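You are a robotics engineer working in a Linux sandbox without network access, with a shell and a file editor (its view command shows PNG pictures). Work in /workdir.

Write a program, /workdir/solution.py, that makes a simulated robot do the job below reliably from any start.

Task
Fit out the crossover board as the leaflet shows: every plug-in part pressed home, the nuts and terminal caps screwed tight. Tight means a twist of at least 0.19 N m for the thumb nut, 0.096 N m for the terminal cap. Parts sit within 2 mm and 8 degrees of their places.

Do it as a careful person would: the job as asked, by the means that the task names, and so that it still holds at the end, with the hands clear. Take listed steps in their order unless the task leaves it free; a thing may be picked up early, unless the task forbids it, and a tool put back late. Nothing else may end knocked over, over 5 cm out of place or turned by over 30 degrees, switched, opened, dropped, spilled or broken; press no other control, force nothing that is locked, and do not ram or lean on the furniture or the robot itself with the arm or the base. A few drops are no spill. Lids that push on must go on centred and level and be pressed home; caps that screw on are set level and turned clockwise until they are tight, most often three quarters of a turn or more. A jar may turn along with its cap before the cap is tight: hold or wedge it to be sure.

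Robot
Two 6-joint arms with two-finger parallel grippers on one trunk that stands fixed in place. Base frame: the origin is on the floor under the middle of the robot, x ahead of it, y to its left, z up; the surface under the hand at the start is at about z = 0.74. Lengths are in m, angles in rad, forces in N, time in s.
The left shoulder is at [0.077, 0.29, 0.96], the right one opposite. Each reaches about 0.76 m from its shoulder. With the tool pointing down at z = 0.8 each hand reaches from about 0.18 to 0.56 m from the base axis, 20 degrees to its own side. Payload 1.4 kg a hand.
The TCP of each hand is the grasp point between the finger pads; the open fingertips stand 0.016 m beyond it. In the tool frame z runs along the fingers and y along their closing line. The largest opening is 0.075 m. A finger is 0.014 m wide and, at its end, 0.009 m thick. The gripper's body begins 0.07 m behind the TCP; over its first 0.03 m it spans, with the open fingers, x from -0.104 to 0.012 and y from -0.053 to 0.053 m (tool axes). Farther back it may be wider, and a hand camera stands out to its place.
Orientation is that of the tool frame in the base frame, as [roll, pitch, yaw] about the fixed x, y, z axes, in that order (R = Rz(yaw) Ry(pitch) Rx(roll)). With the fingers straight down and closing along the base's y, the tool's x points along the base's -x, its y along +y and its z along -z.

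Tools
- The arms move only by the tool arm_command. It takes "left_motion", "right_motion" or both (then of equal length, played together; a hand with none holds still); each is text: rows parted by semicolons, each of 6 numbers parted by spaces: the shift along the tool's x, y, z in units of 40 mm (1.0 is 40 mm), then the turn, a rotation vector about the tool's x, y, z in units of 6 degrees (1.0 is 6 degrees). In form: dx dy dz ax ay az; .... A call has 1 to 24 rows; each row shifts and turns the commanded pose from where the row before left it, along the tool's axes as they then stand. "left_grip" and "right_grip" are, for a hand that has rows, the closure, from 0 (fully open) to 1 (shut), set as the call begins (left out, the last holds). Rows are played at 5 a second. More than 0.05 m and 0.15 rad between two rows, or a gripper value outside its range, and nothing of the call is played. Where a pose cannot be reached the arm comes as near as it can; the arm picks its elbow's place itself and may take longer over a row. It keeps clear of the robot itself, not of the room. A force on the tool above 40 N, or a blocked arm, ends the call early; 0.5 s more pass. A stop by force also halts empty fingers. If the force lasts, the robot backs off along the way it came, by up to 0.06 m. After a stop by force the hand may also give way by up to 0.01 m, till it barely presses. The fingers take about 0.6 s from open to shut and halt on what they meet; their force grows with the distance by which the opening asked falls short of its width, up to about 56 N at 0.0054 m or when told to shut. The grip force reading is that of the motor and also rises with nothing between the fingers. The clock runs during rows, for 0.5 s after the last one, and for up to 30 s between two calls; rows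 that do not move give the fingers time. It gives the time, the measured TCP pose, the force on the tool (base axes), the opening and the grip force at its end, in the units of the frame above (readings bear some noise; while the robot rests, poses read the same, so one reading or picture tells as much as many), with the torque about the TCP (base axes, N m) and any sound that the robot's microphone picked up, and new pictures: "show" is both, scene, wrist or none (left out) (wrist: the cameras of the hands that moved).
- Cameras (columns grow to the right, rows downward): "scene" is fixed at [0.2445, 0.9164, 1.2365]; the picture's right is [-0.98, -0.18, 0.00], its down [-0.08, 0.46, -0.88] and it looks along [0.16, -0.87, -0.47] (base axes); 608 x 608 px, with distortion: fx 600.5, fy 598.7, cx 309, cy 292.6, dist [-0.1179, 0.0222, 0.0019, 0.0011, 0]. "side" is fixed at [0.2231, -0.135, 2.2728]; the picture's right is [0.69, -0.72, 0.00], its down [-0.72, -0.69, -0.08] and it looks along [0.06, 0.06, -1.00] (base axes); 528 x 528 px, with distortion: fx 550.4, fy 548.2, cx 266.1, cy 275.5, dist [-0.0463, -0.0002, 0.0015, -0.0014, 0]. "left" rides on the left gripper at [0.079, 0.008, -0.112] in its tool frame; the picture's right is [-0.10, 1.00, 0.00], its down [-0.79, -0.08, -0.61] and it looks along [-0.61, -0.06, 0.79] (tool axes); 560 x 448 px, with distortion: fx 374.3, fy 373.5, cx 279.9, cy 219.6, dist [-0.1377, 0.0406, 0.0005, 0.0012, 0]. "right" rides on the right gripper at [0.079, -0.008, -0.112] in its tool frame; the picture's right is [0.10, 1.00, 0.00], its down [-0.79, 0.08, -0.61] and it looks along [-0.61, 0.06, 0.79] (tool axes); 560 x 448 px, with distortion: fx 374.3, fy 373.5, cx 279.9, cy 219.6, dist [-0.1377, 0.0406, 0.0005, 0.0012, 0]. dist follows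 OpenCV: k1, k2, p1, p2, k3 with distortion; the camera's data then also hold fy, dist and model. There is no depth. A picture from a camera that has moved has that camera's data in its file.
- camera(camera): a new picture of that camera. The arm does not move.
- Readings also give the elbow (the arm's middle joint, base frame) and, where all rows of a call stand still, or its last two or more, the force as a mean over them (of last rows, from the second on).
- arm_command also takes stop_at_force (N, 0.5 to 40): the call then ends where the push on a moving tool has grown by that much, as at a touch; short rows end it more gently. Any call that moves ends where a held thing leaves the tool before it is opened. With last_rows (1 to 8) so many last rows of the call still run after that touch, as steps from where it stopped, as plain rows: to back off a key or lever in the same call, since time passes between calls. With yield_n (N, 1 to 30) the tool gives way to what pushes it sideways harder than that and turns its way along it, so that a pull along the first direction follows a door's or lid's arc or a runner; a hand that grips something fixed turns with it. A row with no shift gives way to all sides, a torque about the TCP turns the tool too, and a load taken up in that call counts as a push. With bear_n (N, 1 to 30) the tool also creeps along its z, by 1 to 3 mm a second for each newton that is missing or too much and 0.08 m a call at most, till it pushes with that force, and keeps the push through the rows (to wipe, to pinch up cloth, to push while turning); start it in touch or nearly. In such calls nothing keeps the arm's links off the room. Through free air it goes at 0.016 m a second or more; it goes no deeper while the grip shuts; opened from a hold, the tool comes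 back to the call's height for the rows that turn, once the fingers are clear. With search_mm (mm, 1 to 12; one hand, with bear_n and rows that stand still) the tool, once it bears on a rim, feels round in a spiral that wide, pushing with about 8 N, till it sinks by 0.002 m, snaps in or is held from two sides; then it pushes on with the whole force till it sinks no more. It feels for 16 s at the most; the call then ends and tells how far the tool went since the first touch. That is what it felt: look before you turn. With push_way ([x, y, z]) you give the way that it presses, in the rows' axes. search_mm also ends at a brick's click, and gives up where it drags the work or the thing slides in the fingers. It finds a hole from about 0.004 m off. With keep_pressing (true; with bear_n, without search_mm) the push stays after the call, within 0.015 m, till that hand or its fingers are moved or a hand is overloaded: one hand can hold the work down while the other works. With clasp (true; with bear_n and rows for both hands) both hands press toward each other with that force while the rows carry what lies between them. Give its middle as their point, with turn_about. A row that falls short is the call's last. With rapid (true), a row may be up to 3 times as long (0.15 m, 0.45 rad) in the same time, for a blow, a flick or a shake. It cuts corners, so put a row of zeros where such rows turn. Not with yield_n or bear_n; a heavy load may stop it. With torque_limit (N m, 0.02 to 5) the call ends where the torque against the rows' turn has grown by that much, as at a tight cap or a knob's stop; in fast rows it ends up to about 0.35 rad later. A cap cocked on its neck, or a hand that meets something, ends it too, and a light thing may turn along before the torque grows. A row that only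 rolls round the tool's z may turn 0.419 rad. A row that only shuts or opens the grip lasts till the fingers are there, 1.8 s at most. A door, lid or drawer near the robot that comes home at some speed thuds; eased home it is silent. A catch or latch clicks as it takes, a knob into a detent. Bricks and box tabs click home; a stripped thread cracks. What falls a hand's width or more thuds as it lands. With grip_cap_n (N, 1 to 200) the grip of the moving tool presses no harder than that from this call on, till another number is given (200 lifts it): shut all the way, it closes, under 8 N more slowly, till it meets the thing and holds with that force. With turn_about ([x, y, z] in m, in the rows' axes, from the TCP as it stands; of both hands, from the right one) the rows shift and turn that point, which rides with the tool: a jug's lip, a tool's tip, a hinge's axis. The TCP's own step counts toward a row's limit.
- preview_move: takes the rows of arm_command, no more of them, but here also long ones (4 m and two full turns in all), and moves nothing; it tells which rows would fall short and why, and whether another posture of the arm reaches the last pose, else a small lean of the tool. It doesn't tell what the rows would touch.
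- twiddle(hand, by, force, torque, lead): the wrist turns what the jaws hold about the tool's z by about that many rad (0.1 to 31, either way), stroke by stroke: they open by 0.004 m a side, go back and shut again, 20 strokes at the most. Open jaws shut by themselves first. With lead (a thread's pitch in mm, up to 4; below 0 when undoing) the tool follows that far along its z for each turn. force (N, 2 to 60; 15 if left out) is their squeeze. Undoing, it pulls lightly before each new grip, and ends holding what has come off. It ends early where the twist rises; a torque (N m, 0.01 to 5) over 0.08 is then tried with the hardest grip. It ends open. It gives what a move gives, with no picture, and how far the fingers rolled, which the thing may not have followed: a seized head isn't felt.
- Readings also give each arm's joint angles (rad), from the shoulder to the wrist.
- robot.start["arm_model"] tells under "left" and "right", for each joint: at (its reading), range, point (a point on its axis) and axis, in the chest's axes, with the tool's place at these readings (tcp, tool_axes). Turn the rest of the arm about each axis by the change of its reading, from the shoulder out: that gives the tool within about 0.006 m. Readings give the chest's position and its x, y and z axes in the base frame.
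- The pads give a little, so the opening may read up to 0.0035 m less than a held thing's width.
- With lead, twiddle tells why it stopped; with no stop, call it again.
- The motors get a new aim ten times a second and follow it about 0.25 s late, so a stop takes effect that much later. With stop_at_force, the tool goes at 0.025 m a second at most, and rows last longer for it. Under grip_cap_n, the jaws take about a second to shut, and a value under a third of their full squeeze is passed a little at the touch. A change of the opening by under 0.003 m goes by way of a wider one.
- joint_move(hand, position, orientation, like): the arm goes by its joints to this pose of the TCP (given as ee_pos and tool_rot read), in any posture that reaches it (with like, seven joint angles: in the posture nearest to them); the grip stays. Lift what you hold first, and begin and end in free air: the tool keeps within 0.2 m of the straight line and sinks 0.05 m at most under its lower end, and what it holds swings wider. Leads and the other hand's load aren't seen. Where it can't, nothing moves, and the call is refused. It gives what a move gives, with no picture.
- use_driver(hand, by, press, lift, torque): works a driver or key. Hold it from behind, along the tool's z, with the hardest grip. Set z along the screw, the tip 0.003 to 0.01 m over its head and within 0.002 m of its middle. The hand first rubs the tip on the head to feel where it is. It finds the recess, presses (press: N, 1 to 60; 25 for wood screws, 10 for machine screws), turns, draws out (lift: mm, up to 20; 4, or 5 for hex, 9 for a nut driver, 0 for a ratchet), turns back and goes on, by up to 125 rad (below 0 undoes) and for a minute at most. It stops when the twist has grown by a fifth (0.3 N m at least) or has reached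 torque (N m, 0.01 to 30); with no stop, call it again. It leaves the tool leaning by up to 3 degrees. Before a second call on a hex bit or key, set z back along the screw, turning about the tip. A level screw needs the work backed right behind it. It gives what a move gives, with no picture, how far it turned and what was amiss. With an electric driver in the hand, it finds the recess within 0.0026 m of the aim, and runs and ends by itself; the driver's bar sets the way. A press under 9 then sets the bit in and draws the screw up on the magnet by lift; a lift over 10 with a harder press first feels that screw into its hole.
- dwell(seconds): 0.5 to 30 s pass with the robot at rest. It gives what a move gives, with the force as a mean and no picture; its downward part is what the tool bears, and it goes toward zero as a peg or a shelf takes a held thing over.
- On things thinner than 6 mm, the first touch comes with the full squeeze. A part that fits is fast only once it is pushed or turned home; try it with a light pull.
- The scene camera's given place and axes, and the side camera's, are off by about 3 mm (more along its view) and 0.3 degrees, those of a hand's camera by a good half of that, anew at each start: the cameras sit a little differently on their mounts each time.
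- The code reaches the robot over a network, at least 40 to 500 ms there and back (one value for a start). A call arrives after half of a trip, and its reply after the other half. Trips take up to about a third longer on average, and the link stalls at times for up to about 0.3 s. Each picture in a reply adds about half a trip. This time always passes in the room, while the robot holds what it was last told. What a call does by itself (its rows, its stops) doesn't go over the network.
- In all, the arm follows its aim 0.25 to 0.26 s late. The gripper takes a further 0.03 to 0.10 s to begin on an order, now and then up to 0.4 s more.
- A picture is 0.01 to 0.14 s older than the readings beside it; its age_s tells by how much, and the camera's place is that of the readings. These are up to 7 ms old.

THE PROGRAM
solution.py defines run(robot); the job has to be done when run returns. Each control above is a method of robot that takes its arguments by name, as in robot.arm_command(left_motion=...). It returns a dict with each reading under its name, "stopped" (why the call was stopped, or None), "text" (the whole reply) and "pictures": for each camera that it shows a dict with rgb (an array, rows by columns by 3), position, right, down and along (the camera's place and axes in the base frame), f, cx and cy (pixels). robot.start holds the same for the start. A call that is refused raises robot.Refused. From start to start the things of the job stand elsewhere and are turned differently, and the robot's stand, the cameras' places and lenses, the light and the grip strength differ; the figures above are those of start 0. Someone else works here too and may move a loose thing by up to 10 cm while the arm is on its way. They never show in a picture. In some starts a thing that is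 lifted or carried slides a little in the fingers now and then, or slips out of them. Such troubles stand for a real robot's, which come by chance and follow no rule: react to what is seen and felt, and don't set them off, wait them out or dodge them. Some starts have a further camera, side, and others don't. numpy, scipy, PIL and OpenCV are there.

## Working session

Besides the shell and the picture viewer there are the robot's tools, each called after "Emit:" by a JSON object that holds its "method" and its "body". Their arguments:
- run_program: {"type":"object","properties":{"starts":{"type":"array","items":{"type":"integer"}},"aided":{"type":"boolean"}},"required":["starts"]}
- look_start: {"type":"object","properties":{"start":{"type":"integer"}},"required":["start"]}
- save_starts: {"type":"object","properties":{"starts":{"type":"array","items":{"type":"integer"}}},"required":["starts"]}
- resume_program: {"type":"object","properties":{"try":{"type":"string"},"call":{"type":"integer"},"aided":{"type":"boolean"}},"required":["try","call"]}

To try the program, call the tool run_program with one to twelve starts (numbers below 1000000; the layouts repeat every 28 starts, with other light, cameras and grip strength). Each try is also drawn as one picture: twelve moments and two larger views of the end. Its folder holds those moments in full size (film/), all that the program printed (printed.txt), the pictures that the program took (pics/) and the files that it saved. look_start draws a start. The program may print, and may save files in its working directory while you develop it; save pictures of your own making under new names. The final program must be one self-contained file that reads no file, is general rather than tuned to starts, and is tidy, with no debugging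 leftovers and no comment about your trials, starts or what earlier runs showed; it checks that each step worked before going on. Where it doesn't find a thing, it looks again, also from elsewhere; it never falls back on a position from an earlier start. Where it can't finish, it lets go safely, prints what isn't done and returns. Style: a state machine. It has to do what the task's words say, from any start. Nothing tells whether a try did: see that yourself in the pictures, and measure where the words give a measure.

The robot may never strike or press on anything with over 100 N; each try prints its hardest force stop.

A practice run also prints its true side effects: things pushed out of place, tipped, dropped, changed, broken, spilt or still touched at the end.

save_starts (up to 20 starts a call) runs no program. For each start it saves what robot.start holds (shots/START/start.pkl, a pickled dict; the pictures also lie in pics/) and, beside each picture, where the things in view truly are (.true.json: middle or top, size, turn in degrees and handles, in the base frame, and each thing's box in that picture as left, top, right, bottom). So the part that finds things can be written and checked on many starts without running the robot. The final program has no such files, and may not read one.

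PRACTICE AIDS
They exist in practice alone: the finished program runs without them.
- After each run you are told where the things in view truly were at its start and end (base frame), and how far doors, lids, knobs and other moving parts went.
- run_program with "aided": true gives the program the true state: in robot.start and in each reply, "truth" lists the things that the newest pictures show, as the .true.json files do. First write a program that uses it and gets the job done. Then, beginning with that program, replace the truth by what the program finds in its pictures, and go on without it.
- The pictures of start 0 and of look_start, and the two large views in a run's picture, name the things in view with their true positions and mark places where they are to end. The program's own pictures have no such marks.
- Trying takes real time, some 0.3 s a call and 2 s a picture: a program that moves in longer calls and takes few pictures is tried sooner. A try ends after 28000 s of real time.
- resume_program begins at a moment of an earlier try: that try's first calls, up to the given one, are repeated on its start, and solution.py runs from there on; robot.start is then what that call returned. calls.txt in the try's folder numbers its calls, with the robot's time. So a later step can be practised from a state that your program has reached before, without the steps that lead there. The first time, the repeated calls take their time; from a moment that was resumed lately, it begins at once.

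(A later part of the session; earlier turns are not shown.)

```bash
cd /workdir; cat src/a_geom.py src/b_model.py src/e_hand.py src/g_space.py
```

```text
import numpy as np
import cv2
from scipy.spatial.transform import Rotation

DEG = np.pi / 180
EX, EY, EZ = np.eye(3)


# ---------------------------------------------------------------- geometry
# Lengths are in mm. Poses are 4 x 4 matrices and may be stacked.

def turn(axis, angle):
    """Rotation about the x (0), y (1) or z (2) axis."""
    angle = np.asarray(angle, float)
    i, j = (axis + 1) % 3, (axis + 2) % 3
    T = np.zeros(angle.shape + (4, 4))
    T[..., axis, axis] = T[..., 3, 3] = 1
    T[..., i, i] = T[..., j, j] = np.cos(angle)
    T[..., j, i] = np.sin(angle)
    T[..., i, j] = -T[..., j, i]
    return T


def shift(v):
    v = np.asarray(v, float)
    T = np.zeros(v.shape[:-1] + (4, 4)) + np.eye(4)
    T[..., :3, 3] = v
    return T


def twist(v):
    """Pose from a shift (first three) and a rotation vector (last three)."""
    v = np.asarray(v, float)
    T = shift(v[..., :3])
    T[..., :3, :3] = Rotation.from_rotvec(v[..., 3:].reshape(-1, 3)).as_matrix().reshape(v.shape[:-1] + (3, 3))
    return T


def untwist(T):
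    turns = Rotation.from_matrix(T[..., :3, :3].reshape(-1, 3, 3)).as_rotvec()
    return np.concatenate([T[..., :3, 3], turns.reshape(T.shape[:-2] + (3,))], -1)


def inv(T):
    out = np.zeros_like(T)
    out[..., :3, :3] = np.swapaxes(T[..., :3, :3], -1, -2)
    out[..., :3, 3] = -np.einsum('...ji,...j->...i', T[..., :3, :3], T[..., :3, 3])
    out[..., 3, 3] = 1
    return out


def apply(T, points):
    return points @ np.swapaxes(T[..., :3, :3], -1, -2) + (T[..., None, :3, 3] if T.ndim > 2 else T[:3, 3])


def frame(x, z, origin):
    """Pose with the given z axis, and its x axis as near to x as can be."""
    z = unit(z)
    y = unit(np.cross(z, x))
    T = shift(origin)
    T[:3, :3] = np.stack([np.cross(y, z), y, z], -1)
    return T


def unit(v):
    v = np.asarray(v, float)
    return v / (norm(v)[..., None] + 1e-12)


def norm(v):
    return np.sqrt(np.sum(np.square(v), -1))


def wrap(angle, period=2 * np.pi):
    return (angle + period / 2) % period - period / 2


def downward(point, yaw=0.0, tilt=0.0):
    """Tool pose that points down, tilted by tilt towards the heading yaw."""
    return shift(point) @ turn(2, yaw) @ turn(1, np.pi - np.asarray(tilt))


# -------------------------------------------------------------- kinematics
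# Joint angles: base, shoulder, elbow, wrist pitch, wrist yaw, roll; alike for both arms.

SHOULDER, UPPER_ARM, FOREARM, FOREARM_BEND, WRIST = 20.0, 264.0, 252.2, 0.2402, 74.0
HAND = np.array([44.0, 0.0, 166.3])
JOINT_LOW = np.array([-2.5, -1.53, 0.36, -1.53, -1.53, -2.05])
JOINT_HIGH = np.array([2.5, 2.05, 3.05, 1.53, 1.53, 2.05])


def arm_points(q):
    """Shoulder, elbow, wrist pitch joint and wrist centre, from the arm's base."""
    pitch = np.stack([q[..., 1], q[..., 1] + q[..., 2] - FOREARM_BEND, q[..., 1:4].sum(-1)], -1)
    links = np.array([UPPER_ARM, FOREARM, WRIST])
    zero = np.zeros(q.shape[:-1] + (1,))
    out = SHOULDER + np.concatenate([zero, np.cumsum(links * np.sin(pitch), -1)], -1)
    up = np.concatenate([zero, np.cumsum(links * np.cos(pitch), -1)], -1)
    return np.stack([out * np.cos(q[..., :1]), out * np.sin(q[..., :1]), up], -1)


def forward(q):
    T = turn(2, q[..., 0]) @ turn(1, q[..., 1:4].sum(-1)) @ turn(0, q[..., 4]) @ turn(2, q[..., 5])
    T[..., :3, 3] = arm_points(q)[..., 3, :] + T[..., :3, :3] @ HAND
    return T


def inverse(T):
    """Joint angles for a tool pose; beyond reach the elbow's angle falls below its range."""
    centre = T[..., :3, 3] - T[..., :3, :3] @ HAND
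    heading = np.arctan2(centre[..., 1], centre[..., 0])
    M = turn(2, -heading) @ T
    pitch = np.arctan2(M[..., 0, 2], M[..., 2, 2]) % (2 * np.pi)
    out = np.hypot(centre[..., 0], centre[..., 1]) - SHOULDER - WRIST * np.sin(pitch)
    up = centre[..., 2] - WRIST * np.cos(pitch)
    cosine = (out ** 2 + up ** 2 - UPPER_ARM ** 2 - FOREARM ** 2) / (2 * UPPER_ARM * FOREARM)
    bend = np.arccos(np.clip(cosine, -1, 1))
    shoulder = np.arctan2(out, up) - np.arctan2(FOREARM * np.sin(bend), UPPER_ARM + FOREARM * np.cos(bend))
    elbow = bend + FOREARM_BEND
    return np.stack([heading, shoulder, elbow - np.maximum(cosine - 1, 0), pitch - shoulder - elbow,
                     -np.arcsin(np.clip(M[..., 1, 2], -1, 1)), np.arctan2(M[..., 1, 0], M[..., 1, 1])], -1)


def joint_room(q):
    """Distance of the nearest joint from the end of its range."""
    return np.minimum(q - JOINT_LOW, JOINT_HIGH - q).min(-1)


def weight_torques(q):
    """Rough torques (N m) of the arm's own weight."""
    pitch = q[..., 1:4].sum(-1)
    wrist = (0.82 + 0.47 * np.cos(q[..., 4])) * np.sin(pitch)
    elbow = wrist + 4.6 * np.sin(q[..., 1] + q[..., 2] - FOREARM_BEND)
    shoulder = elbow + 7.8 * np.sin(q[..., 1])
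    return np.stack([0 * wrist, shoulder, elbow, wrist, 0.47 * np.sin(q[..., 4]) * np.cos(pitch), 0 * wrist], -1)
from a_geom import *
from dataclasses import dataclass


# ------------------------------------------------------------------ the kit
# Board frame: origin in the middle of the printed face, x towards the coils, y towards the rails.

TABLE = -16.0
TABLE_FRONT = -150.0
SOCKET_TOP = 9.0
PIN_LENGTH = 8.0


@dataclass(frozen=True)
class Kind:
    """A sort of part. Its frame lies in the middle of the body: z up when fitted, y along the pins' row."""
    name: str
    size: tuple
    colour: str
    pitch: float = 0.0
    round: bool = False
    torque: float = 0.0
    hub: float = 0.0

    @property
    def half(self):
        return np.array(self.size) / 2

    @property
    def bevel(self):
        return 0.9 if self.pitch or self.torque else 0.3

    @property
    def flank(self):
        """From which height to which the part has its full width."""
        return self.hub - self.half[2], self.half[2]


LARGE_COIL = Kind('large coil', (56, 56, 26), 'black', round=True)
MEDIUM_COIL = Kind('medium coil', (44, 44, 22), 'white', round=True)
SMALL_COIL = Kind('small coil', (34, 34, 18), 'green', round=True)
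NUT = Kind('thumb nut', (26, 26, 13), 'brass', round=True, torque=0.19, hub=4)
RED_CAP = Kind('red terminal cap', (21, 21, 19), 'red', round=True, torque=0.096)
BLACK_CAP = Kind('black terminal cap', (21, 21, 19), 'black', round=True, torque=0.096)
FILM = Kind('film capacitor', (16, 31, 25), 'red', 22.5)
BOX = Kind('box capacitor', (13, 26, 20), 'yellow', 15)
CAN = Kind('can capacitor', (22, 22, 32), 'blue', 10, round=True)
LINK = Kind('link plug', (12, 16, 22), 'purple', 8)
CEMENT = Kind('cement resistor', (12, 26, 26), 'white', 18)
POWER = Kind('power resistor', (12, 20, 30), 'green', 12.5)
FUSE = Kind('tweeter fuse', (10, 29, 20), 'orange', 20)
LOAD = Kind('load plug', (18, 36, 22), 'grey', 26)


@dataclass(frozen=True)
class Place:
    """Where a part belongs: on a seat at (x, y, z), with the top of its stud or socket at mouth."""
    kind: Kind
    x: float
    y: float
    z: float = SOCKET_TOP
    mouth: float = SOCKET_TOP

    @property
    def pose(self):
        return shift([self.x, self.y, self.z + self.kind.half[2]])

    @property
    def lift(self):
        """How far above its seat the part rests when it misses its stud or socket."""
        return self.mouth - self.z + PIN_LENGTH * bool(self.kind.pitch)


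LEAFLET_STEPS = [
    [Place(LARGE_COIL, 55, 105, 0, 36), Place(MEDIUM_COIL, 55, 20, 0, 32), Place(SMALL_COIL, 55, -55, 0, 28)],
    [Place(NUT, 55, 105, 26, 36), Place(NUT, 55, 20, 22, 32), Place(NUT, 55, -55, 18, 28),
     Place(RED_CAP, 62, -124, 12, 21), Place(BLACK_CAP, 4, -124, 12, 21)],
    [Place(FILM, -10, 115), Place(FILM, -10, 15)],
    [Place(BOX, -10, 65), Place(CAN, -10, -35), Place(LINK, -10, -78)],
    [Place(CEMENT, -62, 115), Place(POWER, -62, 65), Place(CEMENT, -62, 15)],
    [Place(FUSE, -62, -40), Place(LOAD, -62, -105)],
]
PLACES = [place for step in LEAFLET_STEPS for place in step]
KINDS = list(dict.fromkeys(place.kind for place in PLACES))
SOCKETS = [place for place in PLACES if place.kind.pitch]
RAIL_X, RAIL_Y, RAIL_WIDTH = (40.0, -50.0), (185.0, 435.0), 32.0


class Solid:
    """A box, or a cylinder about its z axis."""

    def __init__(self, pose, half, round=False):
        self.pose, self.half, self.round = pose, np.array(half, float), round
        self.centre, self.extent = pose[:3, 3], np.abs(pose[:3, :3]) @ self.half

    def distance(self, points):
        p = np.abs((points - self.pose[:3, 3]) @ self.pose[:3, :3])
        if self.round:
            d = np.stack([np.hypot(p[..., 0], p[..., 1]) - self.half[0], p[..., 2] - self.half[2]], -1)
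        else:
            d = p - self.half
        return norm(np.maximum(d, 0)) + np.minimum(d.max(-1), 0)

    def hides(self, eye, points, margin=0.0):
        """Whether the lines of sight from the eye to the points pass through the solid."""
        start = (eye - self.pose[:3, 3]) @ self.pose[:3, :3]
        way = (points - eye) @ self.pose[:3, :3] + 1e-9
        half = self.half + margin
        a, b = (-half - start) / way, (half - start) / way
        near, far = np.minimum(a, b).max(-1), np.maximum(a, b).min(-1)
        if self.round:
            square = np.sum(way[..., :2] ** 2, -1)
            middle = -(way[..., :2] @ start[:2]) / square
            spread = middle ** 2 - (start[:2] @ start[:2] - half[0] ** 2) / square
            root = np.sqrt(np.maximum(spread, 0))
            near, far = np.maximum(near, middle - root), np.minimum(far, middle + root)
        return (near < far) & (near < 1) & (far > 0)


def block(x, y, z, round=False):
    low, high = np.transpose([x, y, z]).astype(float)
    return Solid(shift((low + high) / 2), (high - low) / 2, round)


def post(x, y, radius, top):
    return block((x - radius, x + radius), (y - radius, y + radius), (0, top), True)


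BOARD = [block((-103, 103), (-158, 158), (TABLE, -4)), block((-95, 95), (-150, 150), (TABLE, 0))]
RAILS = [block((x - RAIL_WIDTH / 2, x + RAIL_WIDTH / 2), RAIL_Y, (TABLE, 0)) for x in RAIL_X]
FITTINGS = ([block((s.x - 5, s.x + 5), (s.y - s.kind.pitch / 2 - 4, s.y + s.kind.pitch / 2 + 4), (0, SOCKET_TOP))
             for s in SOCKETS]
            + [post(p.x, p.y, 2.5, p.mouth) for p in PLACES if p.kind.torque]
            + [post(p.x, p.y, 11, p.z) for p in PLACES if p.kind in (RED_CAP, BLACK_CAP)])
from d_calib import *


# ----------------------------------------------------------------- the hand
# Tool frame, with a finger's y counted outwards from its pad. A finger looks like a wedge whose web sweeps back,
# and needs the room of a stack of blocks.

OPEN = 75.0
FINGER_Z = np.array([-68, -52, -40, -20, -12, 0, 8, 14, 16.0])
FINGER_BACK = np.array([-100, -90, -59, -38, -30.5, -19.5, -12, -7, -6])
FINGER_INNER = np.array([4.5, 4.5, 3.6, 1.7, 1.2, 0.45, 0.1, 0.4, 0.9])
FINGER_OUTER = np.array([25, 24.8, 19.9, 11.5, 8.2, 5.5, 4.6, 3, 1.7])
FINGER_FRONT, FINGER_TIP = 6.0, 16.0
HAND_BODY = [block((-104, 9), (-45, 45), (-98, -61)), block((-76, -12), (-32, 32), (-200, -98), True)]
HAND_CAMERA = block((0, 104), (-24, 24), (-142, -100))
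FINGER_BLOCKS = [block((-7, 7), (0, 9), (-14, 16)), block((-29.5, 7), (0.3, 9), (-14, 3.5)), block((-7, 7), (0, 12), (-14, -11.3)),
                 block((-54, 7), (1.3, 18), (-34, -14)), block((-97, 7), (3, 25), (-62, -34))]
FINGER_POINTS = np.array([(x, y, z) for xs, ys, z in [
    ((-7, 0, 7), (0, 9), 16), ((-7, 7), (0, 9), 10), ((7, -14, -22, -29.5), (0.3, 9), 3.5), ((7, -29.5), (0.3, 9), -4),
    ((7, -7), (12,), -11.3), ((7, -5, -17, -29), (18,), -14), ((7,), (0,), -14), ((-41, -54), (1.3, 9.5, 18), -14),
    ((7, -54), (1.3, 18), -24), ((7, -20, -47), (25,), -34), ((-68, -82, -97), (3, 14, 25), -34), ((7, -97), (3, 25), -50)]
    for x in xs for y in ys], float)
BODY_BALLS = np.array([(x, y, -80, 21) for x in (-88, -60, -32, -6) for y in (-32, 0, 32)]
                      + [(-44, 0, -122, 34), (25, 0, -122, 12), (52, 0, -122, 14), (85, 0, -119, 25)], float)


def hand_balls(opening):
    """The hand as balls: rows of x, y, z and radius."""
    finger = np.c_[FINGER_POINTS + [0, opening / 2, 0], np.zeros(len(FINGER_POINTS))]
    return np.vstack([finger, finger * [1, -1, 1, 1], BODY_BALLS])


def wedge_distance(points, opening):
    x, z, out = points[..., 0], points[..., 2], np.abs(points[..., 1]) - opening / 2
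    return np.max([x - FINGER_FRONT, 0.7 * (np.interp(z, FINGER_Z, FINGER_BACK) - x), z - FINGER_TIP, FINGER_Z[0] - z,
                   -out, 0.93 * (out - np.interp(z, FINGER_Z, FINGER_OUTER))], 0)


def hand_distance(points, opening):
    folded = np.stack([points[..., 0], np.abs(points[..., 1]) - opening / 2, points[..., 2]], -1)
    return np.min([solid.distance(folded) for solid in FINGER_BLOCKS]
                  + [solid.distance(points) for solid in HAND_BODY + [HAND_CAMERA]], 0)


class Hand:
    """A hand at some pose, as a thing that hides others."""

    def __init__(self, pose, opening):
        self.pose, self.opening = pose, opening

    def hides(self, eye, points, margin=0.0):
        back = inv(self.pose)
        eye, points = apply(back, eye), apply(back, points)
        steps = np.cumsum(np.geomspace(1, 6, 45))
        along = np.minimum(steps, norm(eye - points)[..., None] - 30)
        way = points[..., None, :] + unit(eye - points)[..., None, :] * along[..., None]
        hidden = np.any(wedge_distance(way, self.opening + 2) < margin + 0.6, -1)
        return hidden | np.any([solid.hides(eye, points, margin) for solid in HAND_BODY], 0)


def hand_mask(view, mount, opening):
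    """Which pixels of a hand's camera look past that hand."""
    rings = [[(x, opening / 2 + y, z) for x in (FINGER_FRONT, back) for y in (0, outer)]
             for z, back, outer in zip(FINGER_Z, FINGER_BACK, FINGER_OUTER)]
    pieces = [np.array(a + b) * [1, sign, 1] for a, b in zip(rings, rings[1:]) for sign in (1, -1)]
    pieces += [np.array([(x, y + step, z) for x in (7, -60) for step in (0, 15) for z in (-62, -95)], float)
               for y in range(-45, 45, 15)]
    covered = np.zeros(view.rgb.shape[:2], np.uint8)
    for piece in pieces:
        uv = view.pixels(apply(inv(mount), piece))
        cv2.fillConvexPoly(covered, cv2.convexHull(uv[uv[:, 0] > -900].round().astype(np.int32)), 1)
    return 1 - cv2.dilate(covered, cv2.getStructuringElement(cv2.MORPH_ELLIPSE, (9, 9)))


def hand_outline(side, opening):
    """Strokes along the open hand's outline, as its own camera sees it."""
    strokes = []
    for sign in (1, -1):
        outer = np.c_[np.full(len(FINGER_Z), FINGER_FRONT), sign * (opening / 2 + FINGER_OUTER), FINGER_Z]
        inner = np.c_[FINGER_BACK, sign * (opening / 2 + FINGER_INNER), FINGER_Z]
        strokes += [stroke(line[k], line[k + 1], 8)[1:-1] for line, first in ((outer, 1), (inner, 3))
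                    for k in range(first, 7)]
        strokes.append(stroke(*[[FINGER_FRONT, sign * (opening / 2 + y), 15.9] for y in (0.9, 1.7)]))
    mirror = [1, 1 if side == 'left' else -1, 1]
    ledges = [((6, 8, -63.05), (6, 14, -63.05)), ((6, 15, -63.05), (6, 21, -63.05)), ((3, -4, -72.1), (3, -16, -72.1))]
    return np.array(strokes + [stroke(a, b) * mirror for a, b in ledges])
from f_paint import *


# --------------------------------------------------------------- free space

TABLE_TOP = block((TABLE_FRONT - 5, 900), (-1500, 1500), (TABLE - 40, TABLE))
PEDESTAL = block((-200, 172), (-445, 445), (790, 866))
BACK_OF_BENCH = block((330, 700), (-900, 900), (TABLE, 110))
LINK_BALLS = [(0, 0.5, 42), (0, 1, 48), (1, 0.25, 40), (1, 0.5, 36), (1, 0.75, 36), (1, 1, 44), (2, 1, 40)]


def place_balls(pose, balls):
    centres = apply(pose, balls[:, :3])
    return np.concatenate([centres, np.broadcast_to(balls[:, 3:], centres.shape[:-1] + (1,))], -1)


def link_balls(joints):
    """An arm up to its wrist as balls, from the arm's base."""
    points = arm_points(joints)
    centres = [points[..., k, :] * (1 - share) + points[..., k + 1, :] * share for k, share, _ in LINK_BALLS]
    outward = -(turn(2, joints[..., 0]) @ turn(1, joints[..., 1:4].sum(-1)))[..., :3, 0]
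    centres += [points[..., 3, :] + 72 * outward, 0.7 * points[..., 2, :] + 0.3 * points[..., 3, :] + 55 * outward]
    radii = np.array([ball[2] for ball in LINK_BALLS] + [44, 36])
    centres = np.stack(centres, -2)
    return np.concatenate([centres, np.broadcast_to(radii[:, None], centres.shape[:-1] + (1,))], -1)


def part_balls(kind):
    """Points on the corners, edges and pins of a part."""
    points = body_edges(kind)[0][:, -1]
    if kind.pitch:
        points = np.vstack([points, [[0, y, -kind.half[2] - PIN_LENGTH] for y in (kind.pitch / 2, -kind.pitch / 2)]])
    return np.c_[points, np.ones(len(points))]


def gaps(balls, solids, reach=30.0):
    """The smallest distance of each set of balls from the solids, as far as reach."""
    flat = balls.reshape(-1, 4)
    best = np.full(len(flat), reach)
    low, high = (flat[:, :3] - flat[:, 3:] - reach).T.copy(), (flat[:, :3] + flat[:, 3:] + reach).T.copy()
    lowest, highest = low.min(1, initial=np.inf), high.max(1, initial=-np.inf)
    for solid in solids:
        bottom, top = solid.centre - solid.extent, solid.centre + solid.extent
        if np.all(lowest < top) and np.all(highest > bottom):
            near = np.flatnonzero((low[2] < top[2]) & (low[1] < top[1]) & (high[1] > bottom[1])
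                                  & (low[0] < top[0]) & (high[0] > bottom[0]))
            best[near] = np.minimum(best[near], solid.distance(flat[near, :3]) - flat[near, 3])
    return best.reshape(balls.shape[:-1]).min(-1, initial=reach)


def ball_gaps(a, b):
    return (norm(a[..., :, None, :3] - b[..., None, :, :3]) - a[..., :, None, 3] - b[..., None, :, 3]).min((-1, -2))


def hand_gaps(balls, pose, opening):
    """The smallest distance of each set of balls from a hand."""
    return (hand_distance(apply(inv(pose), balls[..., :3]), opening) - balls[..., 3]).min(-1)


def interpolate(waypoints, step=0.07):
    """Joint angles in small steps along straight lines between the waypoints."""
    path = [waypoints[0][None]]
    for a, b in zip(waypoints, waypoints[1:]):
        path.append(np.linspace(a, b, int(np.max(np.abs(b - a) * [1.5, 1.5, 1.2, 0.8, 0.6, 0.4]) / step) + 2)[1:])
    return np.vstack(path)


def between(a, b, count):
    """Poses on the straight way from a to b, without a."""
    return a @ twist(np.linspace(0, 1, count + 1)[1:, None] * untwist(inv(a) @ b))
```

```bash
cd /workdir; cat src/h_rig.py src/i_move.py
```

```text
from g_space import *


# ----------------------------------------------------------------- the arms

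STICTION = np.array([3.0, 7.0, 5.0, 4.0, 4.5, 4.5]) * 1e-3
STIFFNESS = np.array([80, 80, 80, 10, 10, 10.0])
ROW_UNITS = np.repeat([40, 6 * DEG], 3)
ROW_SHIFT, ROW_TURN = 42.0, 0.135


class Trouble(Exception):
    """A step did not work out."""


class Arm:
    """One arm: its readings, the aim that its motors hold, and what it carries."""

    def __init__(self, side, calibration, reply):
        self.side, self.calibration = side, calibration
        self.joints = self.aim = inverse(inv(ARM_BASE[side]) @ read_pose(reply, side))
        self.heading = self.sense = np.zeros(6)
        self.trim = np.eye(4)
        self.load = None
        self.clear_opening = None
        self.read(reply)

    def read(self, reply):
        joints = inverse(inv(ARM_BASE[self.side]) @ read_pose(reply, self.side))
        self.sense = np.clip(self.sense + self.heading * np.abs(joints - self.joints) / 0.003, -1, 1)
        self.joints = joints
        self.opening = 1000 * reply[self.side + '_grip_width']
        self.squeeze = reply[self.side + '_grasp_force']
        self.force = np.array(reply.get(self.side + '_mean force', reply[self.side + '_wrist_force']), float)

    def aim_through(self, aims):
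        """The rows of arm_command that take the motors through these aims."""
        aims = np.vstack([self.aim, aims])
        for step in np.diff(aims, axis=0):
            self.heading = np.where(np.abs(step) > 0.0005, np.sign(step), self.heading)
        self.aim = aims[-1]
        poses = forward(aims)
        rows = untwist(inv(poses[:-1]) @ poses[1:]) / ROW_UNITS
        return ';'.join(' '.join(f'{value:.6f}' for value in row) for row in rows)

    @property
    def pose(self):
        return self.calibration.tool(self.side, self.joints, self.sense) @ self.trim

    @property
    def has_lost_load(self):
        return bool(self.load) and self.opening < 4

    @property
    def mount(self):
        return self.calibration.arms[self.side]['mount']

    @property
    def hand(self):
        return Hand(self.pose, self.opening)

    def solve(self, pose):
        return self.calibration.joints(self.side, pose @ inv(self.trim))

    def tool(self, joints):
        return self.calibration.tool(self.side, joints)

    def links(self, joints):
        balls = link_balls(self.calibration.true_joints(self.side, joints))
        balls[..., :3] = apply(self.calibration.arms[self.side]['origin'], balls[..., :3])
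        return balls

    def balls(self, joints, opening=None):
        """The whole arm, with what it carries, as balls."""
        hand = hand_balls(self.opening if opening is None else opening)
        if self.load:
            hand = np.vstack([hand, place_balls(self.load.in_hand, part_balls(self.load.kind))])
        return np.concatenate([self.links(joints), place_balls(self.tool(joints), hand)], -2)

    def can_take(self, joints, room=0.05):
        """Whether the joints are in range, with the hand clear of its own arm."""
        fine = joint_room(joints) > room
        links = link_balls(joints[fine])
        fine[fine] = ((ball_gaps(place_balls(forward(joints[fine]), BODY_BALLS[[0, 2, -1]]), links[:, :6]) > 5)
                      & (links[:, 6, 0] * np.cos(joints[fine][:, 0]) + links[:, 6, 1] * np.sin(joints[fine][:, 0]) > 90))
        return fine

    def strain(self, joints, point, force, torque=(0, 0, 0)):
        """How far beyond the joints the motors have to aim for a force (N) at a point of the tool, and a torque (N m)."""
        poses = self.tool(joints[..., None, :] + 1e-4 * np.vstack([np.zeros(6), np.eye(6)])) @ shift(point)
        moves = untwist(inv(poses[..., :1, :, :]) @ poses[..., 1:, :, :]) / 1e-4
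        axes = np.swapaxes(poses[..., 0, :3, :3], -1, -2)
        wrench = np.concatenate([axes @ np.multiply(force, 1e-3)[..., None], axes @ np.asarray(torque, float)[..., None]], -2)
        return (moves @ wrench)[..., 0] / STIFFNESS

    def aims(self, path):
        """Aims that draw the joints along the path in spite of their friction."""
        slack, aims = self.aim - self.joints, []
        for joints, step in zip(path, np.diff(np.vstack([self.joints, path]), axis=0)):
            slack = np.clip(slack + 1.5 * step, np.minimum(slack, -STICTION), np.maximum(slack, STICTION))
            aims.append(joints + slack)
        return np.array(aims)


def pace(paths, speed=1.0):
    """Dense joint paths of any lengths as rows of one length that start and end gently."""
    fine = np.linspace(0, 1, 100)

    def at(path, shares):
        return np.stack([np.interp(shares, np.linspace(0, 1, len(path)), column) for column in path.T], -1)

    effort = 1e-6
    for path in paths.values():
        poses = forward(at(path, fine))
        steps = untwist(inv(poses[:-1]) @ poses[1:])
        effort = np.maximum(effort, np.maximum(norm(steps[:, :3]) / ROW_SHIFT, norm(steps[:, 3:]) / ROW_TURN))
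    spent = np.concatenate([[0], np.cumsum(effort)])
    count = int(spent[-1] / speed * 1.1 + 1.7)
    weights = np.minimum(1, 0.5 * np.minimum(np.arange(count) + 1.2, count - np.arange(count)))
    shares = np.interp(np.cumsum(weights) / weights.sum() * spent[-1], spent, fine)
    return {key: at(path, shares) for key, path in paths.items()}


class Rig:
    """Both arms, moved and read in the board frame."""

    def __init__(self, robot):
        self.robot = robot
        self.calibration = Calibration()
        self.arms = [Arm(side, self.calibration, robot.start) for side in SIDES]

    def other(self, arm):
        return self.arms[1 - self.arms.index(arm)]

    def call(self, tool, **arguments):
        reply = getattr(self.robot, tool)(**arguments)
        for arm in self.arms:
            arm.read(reply)
        return reply

    def play(self, aims, grips=None, hold=0, show='none', **options):
        """Send the motors through the aims; grips are openings in mm. Only a torque limit may end the move early."""
        aims = {arm: np.vstack([rows] + [rows[-1:]] * hold) for arm, rows in aims.items()}
        count = len(next(iter(aims.values())))
        for first in range(0, count, 24):
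            arguments = {arm.side + '_grip': float(np.clip(1 - opening / OPEN, 0, 1)) for arm, opening in (grips or {}).items()}
            before = {arm: arm.aim for arm in aims}
            for arm, rows in aims.items():
                arguments[arm.side + '_motion'] = arm.aim_through(rows[first:first + 24])
            try:
                reply = self.call('arm_command', show=show if first + 24 >= count else 'none', **arguments, **options)
            except self.robot.Refused as refusal:
                for arm in aims:
                    arm.aim = before[arm]
                raise Trouble(f'a move was refused: {refusal}')
            if reply['stopped']:
                for arm in aims:
                    arm.aim = arm.joints.copy()
                if 'torque grew' not in reply['stopped']:
                    raise Trouble('a move was ' + reply['stopped'])
                break
        if any(arm.has_lost_load for arm in self.arms):
            raise Trouble('the part has slipped out of the fingers')
        return reply

    @staticmethod
    def anchor(*arms):
        """Take it that the motors aim near to where the joints are."""
        for arm in arms:
            arm.aim = arm.joints + np.clip(arm.aim - arm.joints, -1.5 * STICTION, 1.5 * STICTION)

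    def follow(self, paths, speed=1.0, **options):
        """Move the arms together along joint paths."""
        rows = pace({arm: np.vstack([arm.joints, path]) for arm, path in paths.items()}, speed)
        return self.play({arm: arm.aims(path) for arm, path in rows.items()}, **options)

    def press(self, arm, point, force, torque=(0, 0, 0), rows=3, **options):
        """Stay put, and build up a force at a point of the tool, and a torque."""
        goal = arm.joints + arm.strain(arm.joints, point, force, torque)
        return self.play({arm: np.linspace(arm.aim, goal, rows + 1)[1:]}, hold=2, **options)

    def line(self, arm, pose):
        path = arm.solve(between(arm.pose, pose, 8))
        if joint_room(path).min() < -0.02:
            raise Trouble('a pose is out of reach')
        return path

    def slide(self, arm, pose, speed=0.3, **options):
        """Move the tool on a straight line."""
        return self.follow({arm: self.line(arm, pose)}, speed, **options)

    def settle(self, arm, pose, focus=(0, 0, FINGER_TIP), within=1.0, tries=3):
        """Nudge the tool until its point focus is where pose puts it; returns the miss that is left."""
        focus = np.asarray(focus, float)
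        for attempt in range(tries + 1):
            miss = apply(pose, focus) - apply(arm.pose, focus)
            if attempt == tries or not within < norm(miss) < 6:
                return miss
            self.play({arm: (arm.aim + arm.solve(shift(0.8 * miss) @ arm.pose) - arm.solve(arm.pose))[None]}, hold=1)

    def grip(self, arm, opening, **options):
        return self.play({arm: arm.aim[None]}, {arm: opening}, **options)

    def view(self, arm, picture):
        view = View(picture, arm.pose @ arm.mount)
        view.free = hand_mask(view, arm.mount, arm.opening + 2 * bool(arm.load))
        view.cover(np.vstack([arm.links(arm.joints)[:6], self.other(arm).balls(self.other(arm).joints)]))
        view.hands = [each.hand for each in self.arms]
        return view

    def learn(self, arm, view, solids):
        """Look for the board in a fresh view; where it shows, improve the calibration and the view's pose."""
        calibration, side = self.calibration, arm.side
        if view.sees(view.project(PRINT_LINES[:, 2])).sum() < 14:
            return False
        found = track_board(view, solids, np.clip(2 * calibration.doubt(side, arm.joints), 1.5, 8))
        if found is None:
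            return False
        pose, information = found[:2]
        calibration.add(side, arm.joints, arm.sense, pose, information)
        calibration.fit(1)
        expected = calibration.camera(side, arm.joints, arm.sense) @ PIVOT
        gain = np.linalg.solve(information + np.linalg.inv(3 * calibration.MISFIT), information)
        view.pose = expected @ twist(gain @ untwist(inv(expected) @ pose @ PIVOT)) @ inv(PIVOT)
        arm.trim = inv(calibration.tool(side, arm.joints, arm.sense)) @ view.pose @ inv(arm.mount)
        view.hands = [each.hand for each in self.arms]
        return True
from h_rig import *
from itertools import islice


# ------------------------------------------------------- moving about the bench

PARKED = {side: inverse(inv(ARM_BASE[side]) @ downward([290, 440 * sign, 1000], 0.3 * sign))
          for side, sign in zip(SIDES, (1, -1))}
TRAVEL_GAP = 14.0


class Part:
    """A part, with its pose on the bench or in a hand.

    The score tells how well pictures bear the pose out; rough means that only its whereabouts are known."""

    def __init__(self, kind, pose, score=0.0, rough=False):
        self.kind, self.pose, self.score, self.rough = kind, pose, score, rough
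        self.sure = self.pins_known = False
        self.in_hand = self.place = None
        self.failures = 0

    @property
    def upright(self):
        return self.pose[2, 2] > 0.9

    @property
    def solids(self):
        kind = self.kind
        if self.rough:
            return [Solid(shift(self.pose[:3, 3]), [norm(kind.half[1:]) + 3] * 2 + [kind.half.max() + 5], True)]
        body = Solid(self.pose, kind.half, kind.round)
        if not kind.pitch or self.place:
            return [body]
        pins = self.pose @ shift([0, 0, -kind.half[2] - PIN_LENGTH / 2])
        return [body, Solid(pins, [1, kind.pitch / 2 + 1, PIN_LENGTH / 2])]


class Mover(Rig):
    """The rig, with what it knows of the things around it."""

    def __init__(self, robot):
        super().__init__(robot)
        self.parts = []
        self.backdrop = [BACK_OF_BENCH]
        self.random = np.random.default_rng(0)

    def things(self, skip=None):
        """What stands on the board and the table."""
        return FITTINGS + [solid for part in self.parts if part is not skip and part.in_hand is None for solid in part.solids]

    def obstacles(self, skip=None):
        pedestal = Solid(self.calibration.arms['base'] @ PEDESTAL.pose, PEDESTAL.half)
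        return [TABLE_TOP, pedestal] + self.backdrop + BOARD + RAILS + self.things(skip)

    def room(self, arm, joints, opening=None, skip=None):
        """How far the arm keeps from the obstacles at each set of joint angles."""
        return gaps(arm.balls(joints, opening)[..., 1:, :], self.obstacles(skip))

    @staticmethod
    def room_between(a, a_joints, b, b_joints):
        """How far two arms keep from each other."""
        a_balls, b_balls, links = a.balls(a_joints), b.balls(b_joints), len(LINK_BALLS) + 2
        return np.min([hand_gaps(a_balls, b.tool(b_joints), b.opening), hand_gaps(b_balls, a.tool(a_joints), a.opening),
                       ball_gaps(a_balls[..., :links, :], b_balls[..., :links, :]) - 10], 0)

    def raised(self, arm, joints, height):
        lifted = self.calibration.joints(arm.side, shift([0, 0, height]) @ arm.tool(joints))
        return lifted if joint_room(lifted) > 0.02 else np.clip(joints + np.array([0, -1.5, 1, 0, 0, 0]) * height / 400,
                                                                JOINT_LOW + 0.03, JOINT_HIGH - 0.03)

    def routes(self, arm, goal, opening=None):
        """Joint paths to the goal that keep clear of the obstacles, the plainest first."""
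        start = arm.joints
        detours = [[]]
        for height in (50, 110):
            up, over = self.raised(arm, start, height), self.raised(arm, goal, height)
            detours += [[self.raised(arm, (start + goal) / 2, height)], [up], [over], [up, over]]
        detours += [[up, PARKED[arm.side], over]]
        detours += [[up, (up + over) / 2 + self.random.normal(0, 0.4, 6), over] for _ in range(25)]
        for detour in detours:
            path = interpolate([start] + detour + [goal])
            if arm.can_take(path[2:-2], -0.03).all():
                room = self.room(arm, path, opening)
                if keeps_clear(room, TRAVEL_GAP):
                    yield path

    def travel(self, goals, grips=None, **options):
        """Take one arm or both to joint angles; an arm without a goal makes way if it has to."""
        grips = grips or {}
        goals = {arm: goals.get(arm, arm.joints) for arm in self.arms} | goals
        moving = [arm for arm in self.arms if goals[arm] is not arm.joints]
        openings = {arm: max(arm.opening, grips.get(arm, 0)) for arm in self.arms}
        paths = {arm: next(self.routes(arm, goals[arm], openings[arm]), None) for arm in moving}
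        if any(path is None for path in paths.values()):
            raise Trouble('there is no clear way')
        if not self.pass_each_other(paths):
            idle = self.other(moving[0]) if len(moving) == 1 else None
            aside = {idle: next(self.routes(idle, PARKED[idle.side]), idle.joints[None])} if idle else {}
            if not (idle and self.pass_each_other(paths | aside)):
                return self.travel_in_turn({arm: goals[arm] for arm in moving}, grips, **options)
            paths |= aside
        return self.run_paths(paths, grips, **options)

    def run_paths(self, paths, grips=None, **options):
        for arm in paths:
            arm.trim = np.eye(4)
        reply = self.follow(paths, grips={arm: grips[arm] for arm in grips or {} if arm in paths}, hold=1, **options)
        self.anchor(*paths)
        return reply

    def pass_each_other(self, paths):
        rows = pace({arm: paths.get(arm, np.array([arm.joints] * 2)) for arm in self.arms}, 0.6)
        a, b = (np.vstack([arm.joints, rows[arm]]) for arm in self.arms)
        return keeps_clear(self.room_between(self.arms[0], a, self.arms[1], b), 20)

    def travel_in_turn(self, goals, grips, **options):
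        """Park whichever arm is in the way, then move one arm after the other."""
        waiting, reply = list(goals), None
        unparked = [arm for arm in self.arms[::-1] if arm not in goals] + waiting[::-1]
        while waiting:
            moves = [(arm, goals[arm], waiting) for arm in waiting] + [(arm, PARKED[arm.side], unparked) for arm in unparked]
            for arm, goal, queue in moves:
                others = [each for each in waiting if each is not arm]
                blocked = self.room_between(arm, goal, self.other(arm), self.other(arm).joints) < 2
                if blocked or (queue is unparked and arm in goals and arm not in waiting):
                    continue
                routes = islice(self.routes(arm, goal, max(arm.opening, grips.get(arm, 0))), 8)
                path = next((path for path in routes if self.pass_each_other({arm: path})), None)
                if path is not None:
                    last = queue is waiting and not others
                    reply = self.run_paths({arm: path}, grips, **(options if last else {}))
                    queue.remove(arm)
                    break
            else:
                raise Trouble('the arms are in each other\'s way')
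        return reply

    def picture(self, camera, reply=None):
        """The camera's picture in the reply, or else a new one."""
        return (reply or {}).get('pictures', {}).get(camera) or self.robot.camera(camera=camera)['pictures'][camera]

    def look(self, arm, reply=None):
        view = self.view(arm, self.picture(arm.side, reply))
        carried = [Solid(each.pose @ each.load.in_hand, each.load.kind.half + 2, each.load.kind.round)
                   for each in self.arms if each.load]
        self.learn(arm, view, self.things() + carried + [self.other(arm).hand] * self.are_close())
        return view

    def are_close(self):
        return bool(norm(self.arms[0].pose[:3, 3] - self.arms[1].pose[:3, 3]) < 330)

    def viewpoints(self, arm, target, distances=(180, 240), elevations=(55, 88), apart_from=(), aims=(2, 19), count=1):
        """Joint angles at which the hand's camera has the target ahead of its fingers, the nearest first."""
        draw = lambda low, high: self.random.uniform(low, high, 3000)
        bearing = turn(2, draw(-np.pi, np.pi)) @ turn(1, (90 + draw(*elevations)) * DEG)
        cameras = (shift(target) @ bearing @ shift(-draw(*distances)[:, None] * EZ) @ turn(2, draw(-np.pi, np.pi))
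                   @ turn(0, -draw(*aims) * DEG))
        joints = self.calibration.joints(arm.side, cameras @ inv(arm.mount))
        cost = norm((joints - arm.joints) * [2, 2, 1.5, 1, 1, 0.7]) + 0.004 * norm(cameras[:, :3, 3] - target)
        cost += 2 * np.maximum(0.6 + (cameras @ inv(arm.mount))[:, 2, 2], 0)
        for view in apart_from:
            cost += 6 * np.maximum(0.55 - norm(unit(view.eye - target) + bearing[:, :3, 2]), 0)
        order = np.flatnonzero(arm.can_take(joints, 0.06))
        order, found = order[np.argsort(cost[order])], []
        for batch in (order[:8], order[8:80]):
            if len(batch) and len(found) < count:
                found += list(joints[batch[self.room(arm, joints[batch], None if arm.load else OPEN) > 20]])
        return found[:count]

    def look_from(self, arm, joints):
        return self.look(arm, self.go_alone(arm, joints, None if arm.load else OPEN))

    def go_alone(self, arm, joints, opening=None):
        """Take an arm to joint angles and a picture from there, with the other arm out of the way."""
        idle = self.other(arm)
        goals = {arm: joints} | ({idle: PARKED[idle.side]} if np.abs(idle.joints - PARKED[idle.side]).max() > 0.1 else {})
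        return self.travel(goals, {arm: opening} if opening else {}, show='wrist' if len(goals) == 1 else 'none')


def keeps_clear(room, gap):
    """Whether a path keeps the gap, or near its ends at least no less than the ends themselves."""
    steps = np.arange(len(room))
    return bool(np.all(room >= np.minimum(gap, np.minimum(room[0] + steps, room[-1] + steps[::-1]) - 1.5)))
```

Emit:
{"method": "run_program", "body": {"starts": [14]}}

```text
start 14: the program crashed; ended at 0 s after 0 calls; force stops 0; side effects: none; picture: runs/017_start14/film.png
truly, at the start (base frame, m): large coil middle [0.336, -0.48, 0.753], turned -47.0 degrees; medium coil middle [0.424, -0.32, 0.751], turned -133.0 degrees; small coil middle [0.32, -0.183, 0.749], turned 164.0 degrees; film capacitor middle [0.44, 0.318, 0.748], turned -160.0 degrees; box capacitor middle [0.219, -0.02, 0.746], turned 52.0 degrees; film capacitor middle [0.252, 0.41, 0.748], turned 73.0 degrees; can capacitor middle [0.525, 0.297, 0.751], turned 124.0 degrees; cement resistor middle [0.442, 0.425, 0.746], turned -11.0 degrees; power resistor middle [0.23, 0.36, 0.746], turned -175.0 degrees; cement resistor middle [0.271, 0.495, 0.746], turned -153.0 degrees; tweeter fuse middle [0.459, 0.207, 0.745], turned -119.0 degrees; link plug middle [0.512, 0.044, 0.746], turned -171.0 degrees; load plug middle [0.25, 0.272, 0.749], turned -44.0 degrees; thumb nut middle [0.396, -0.241, 0.746], turned -5.0 degrees; thumb nut middle [0.287, -0.312, 0.746], turned 84.0 degrees; thumb nut middle [0.233, -0.094, 0.746], turned -32.0 degrees
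truly, at the end (base frame, m): large coil middle [0.336, -0.48, 0.753], turned -47.0 degrees; medium coil middle [0.424, -0.32, 0.751], turned -133.0 degrees; small coil middle [0.32, -0.183, 0.749], turned 164.0 degrees; film capacitor middle [0.44, 0.318, 0.748], turned -160.0 degrees; box capacitor middle [0.219, -0.02, 0.746], turned 52.0 degrees; film capacitor middle [0.252, 0.41, 0.748], turned 73.0 degrees; can capacitor middle [0.525, 0.297, 0.751], turned 124.0 degrees; cement resistor middle [0.442, 0.425, 0.746], turned -11.0 degrees; power resistor middle [0.23, 0.36, 0.746], turned -175.0 degrees; cement resistor middle [0.271, 0.495, 0.746], turned -153.0 degrees; tweeter fuse middle [0.459, 0.207, 0.745], turned -119.0 degrees; link plug middle [0.512, 0.044, 0.746], turned -171.0 degrees; load plug middle [0.25, 0.272, 0.749], turned -44.0 degrees; thumb nut middle [0.396, -0.241, 0.746], turned -5.0 degrees; thumb nut middle [0.287, -0.312, 0.746], turned 84.0 degrees; thumb nut middle [0.233, -0.094, 0.746], turned -32.0 degrees
Traceback (most recent call last):
  File "solution.py", line 2660, in run
    try: job.run()
         ~~~~~~~^^
  File "solution.py", line 2416, in run
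    state = self.step(state)
  File "solution.py", line 2608, in new
    note = before(self, *a, **k) if before else None
           ~~~~~~^^^^^^^^^^^^^^^
  File "solution.py", line 2616, in _step
    log(f'{_at(j.rig)} t{getattr(j.rig, "clock", 0):.0f} cpu{time.process_time():.0f} {state.name}', j.place.kind.name if j.place and state.name in ('LOCATE', 'TIGHTEN', 'SEARCH') else '') if state.name != 'CHOOSE' else 0
    ~~~^^^^^^^^^^^^^^^^^^^^^^^^^^^^^^^^^^^^^^^^^^^^^^^^^^^^^^^^^^^^^^^^^^^^^^^^^^^^^^^^^^^^^^^^^^^^^^^^^^^^^^^^^^^^^^^^^^^^^^^^^^^^^^^^^^^^^^^^^^^^^^^^^^^^^^^^^^^^^^^^^^^^^^^^^^^^^^^^^^^^^
  File "solution.py", line 2568, in log
    print(*a, file=LOGF[0], flush=True)
    ~~~~~^^^^^^^^^^^^^^^^^^^^^^^^^^^^^^
TypeError: print() got an unexpected keyword argument 'file'

During handling of the above exception, another exception occurred:

Traceback (most recent call last):
  File "solution.py", line 2661, in run
    except Exception: log(traceback.format_exc())
                      ~~~^^^^^^^^^^^^^^^^^^^^^^^^
  File "solution.py", line 2568, in log
    print(*a, file=LOGF[0], flush=True)
    ~~~~~^^^^^^^^^^^^^^^^^^^^^^^^^^^^^^
TypeError: print() got an unexpected keyword argument 'file'
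```

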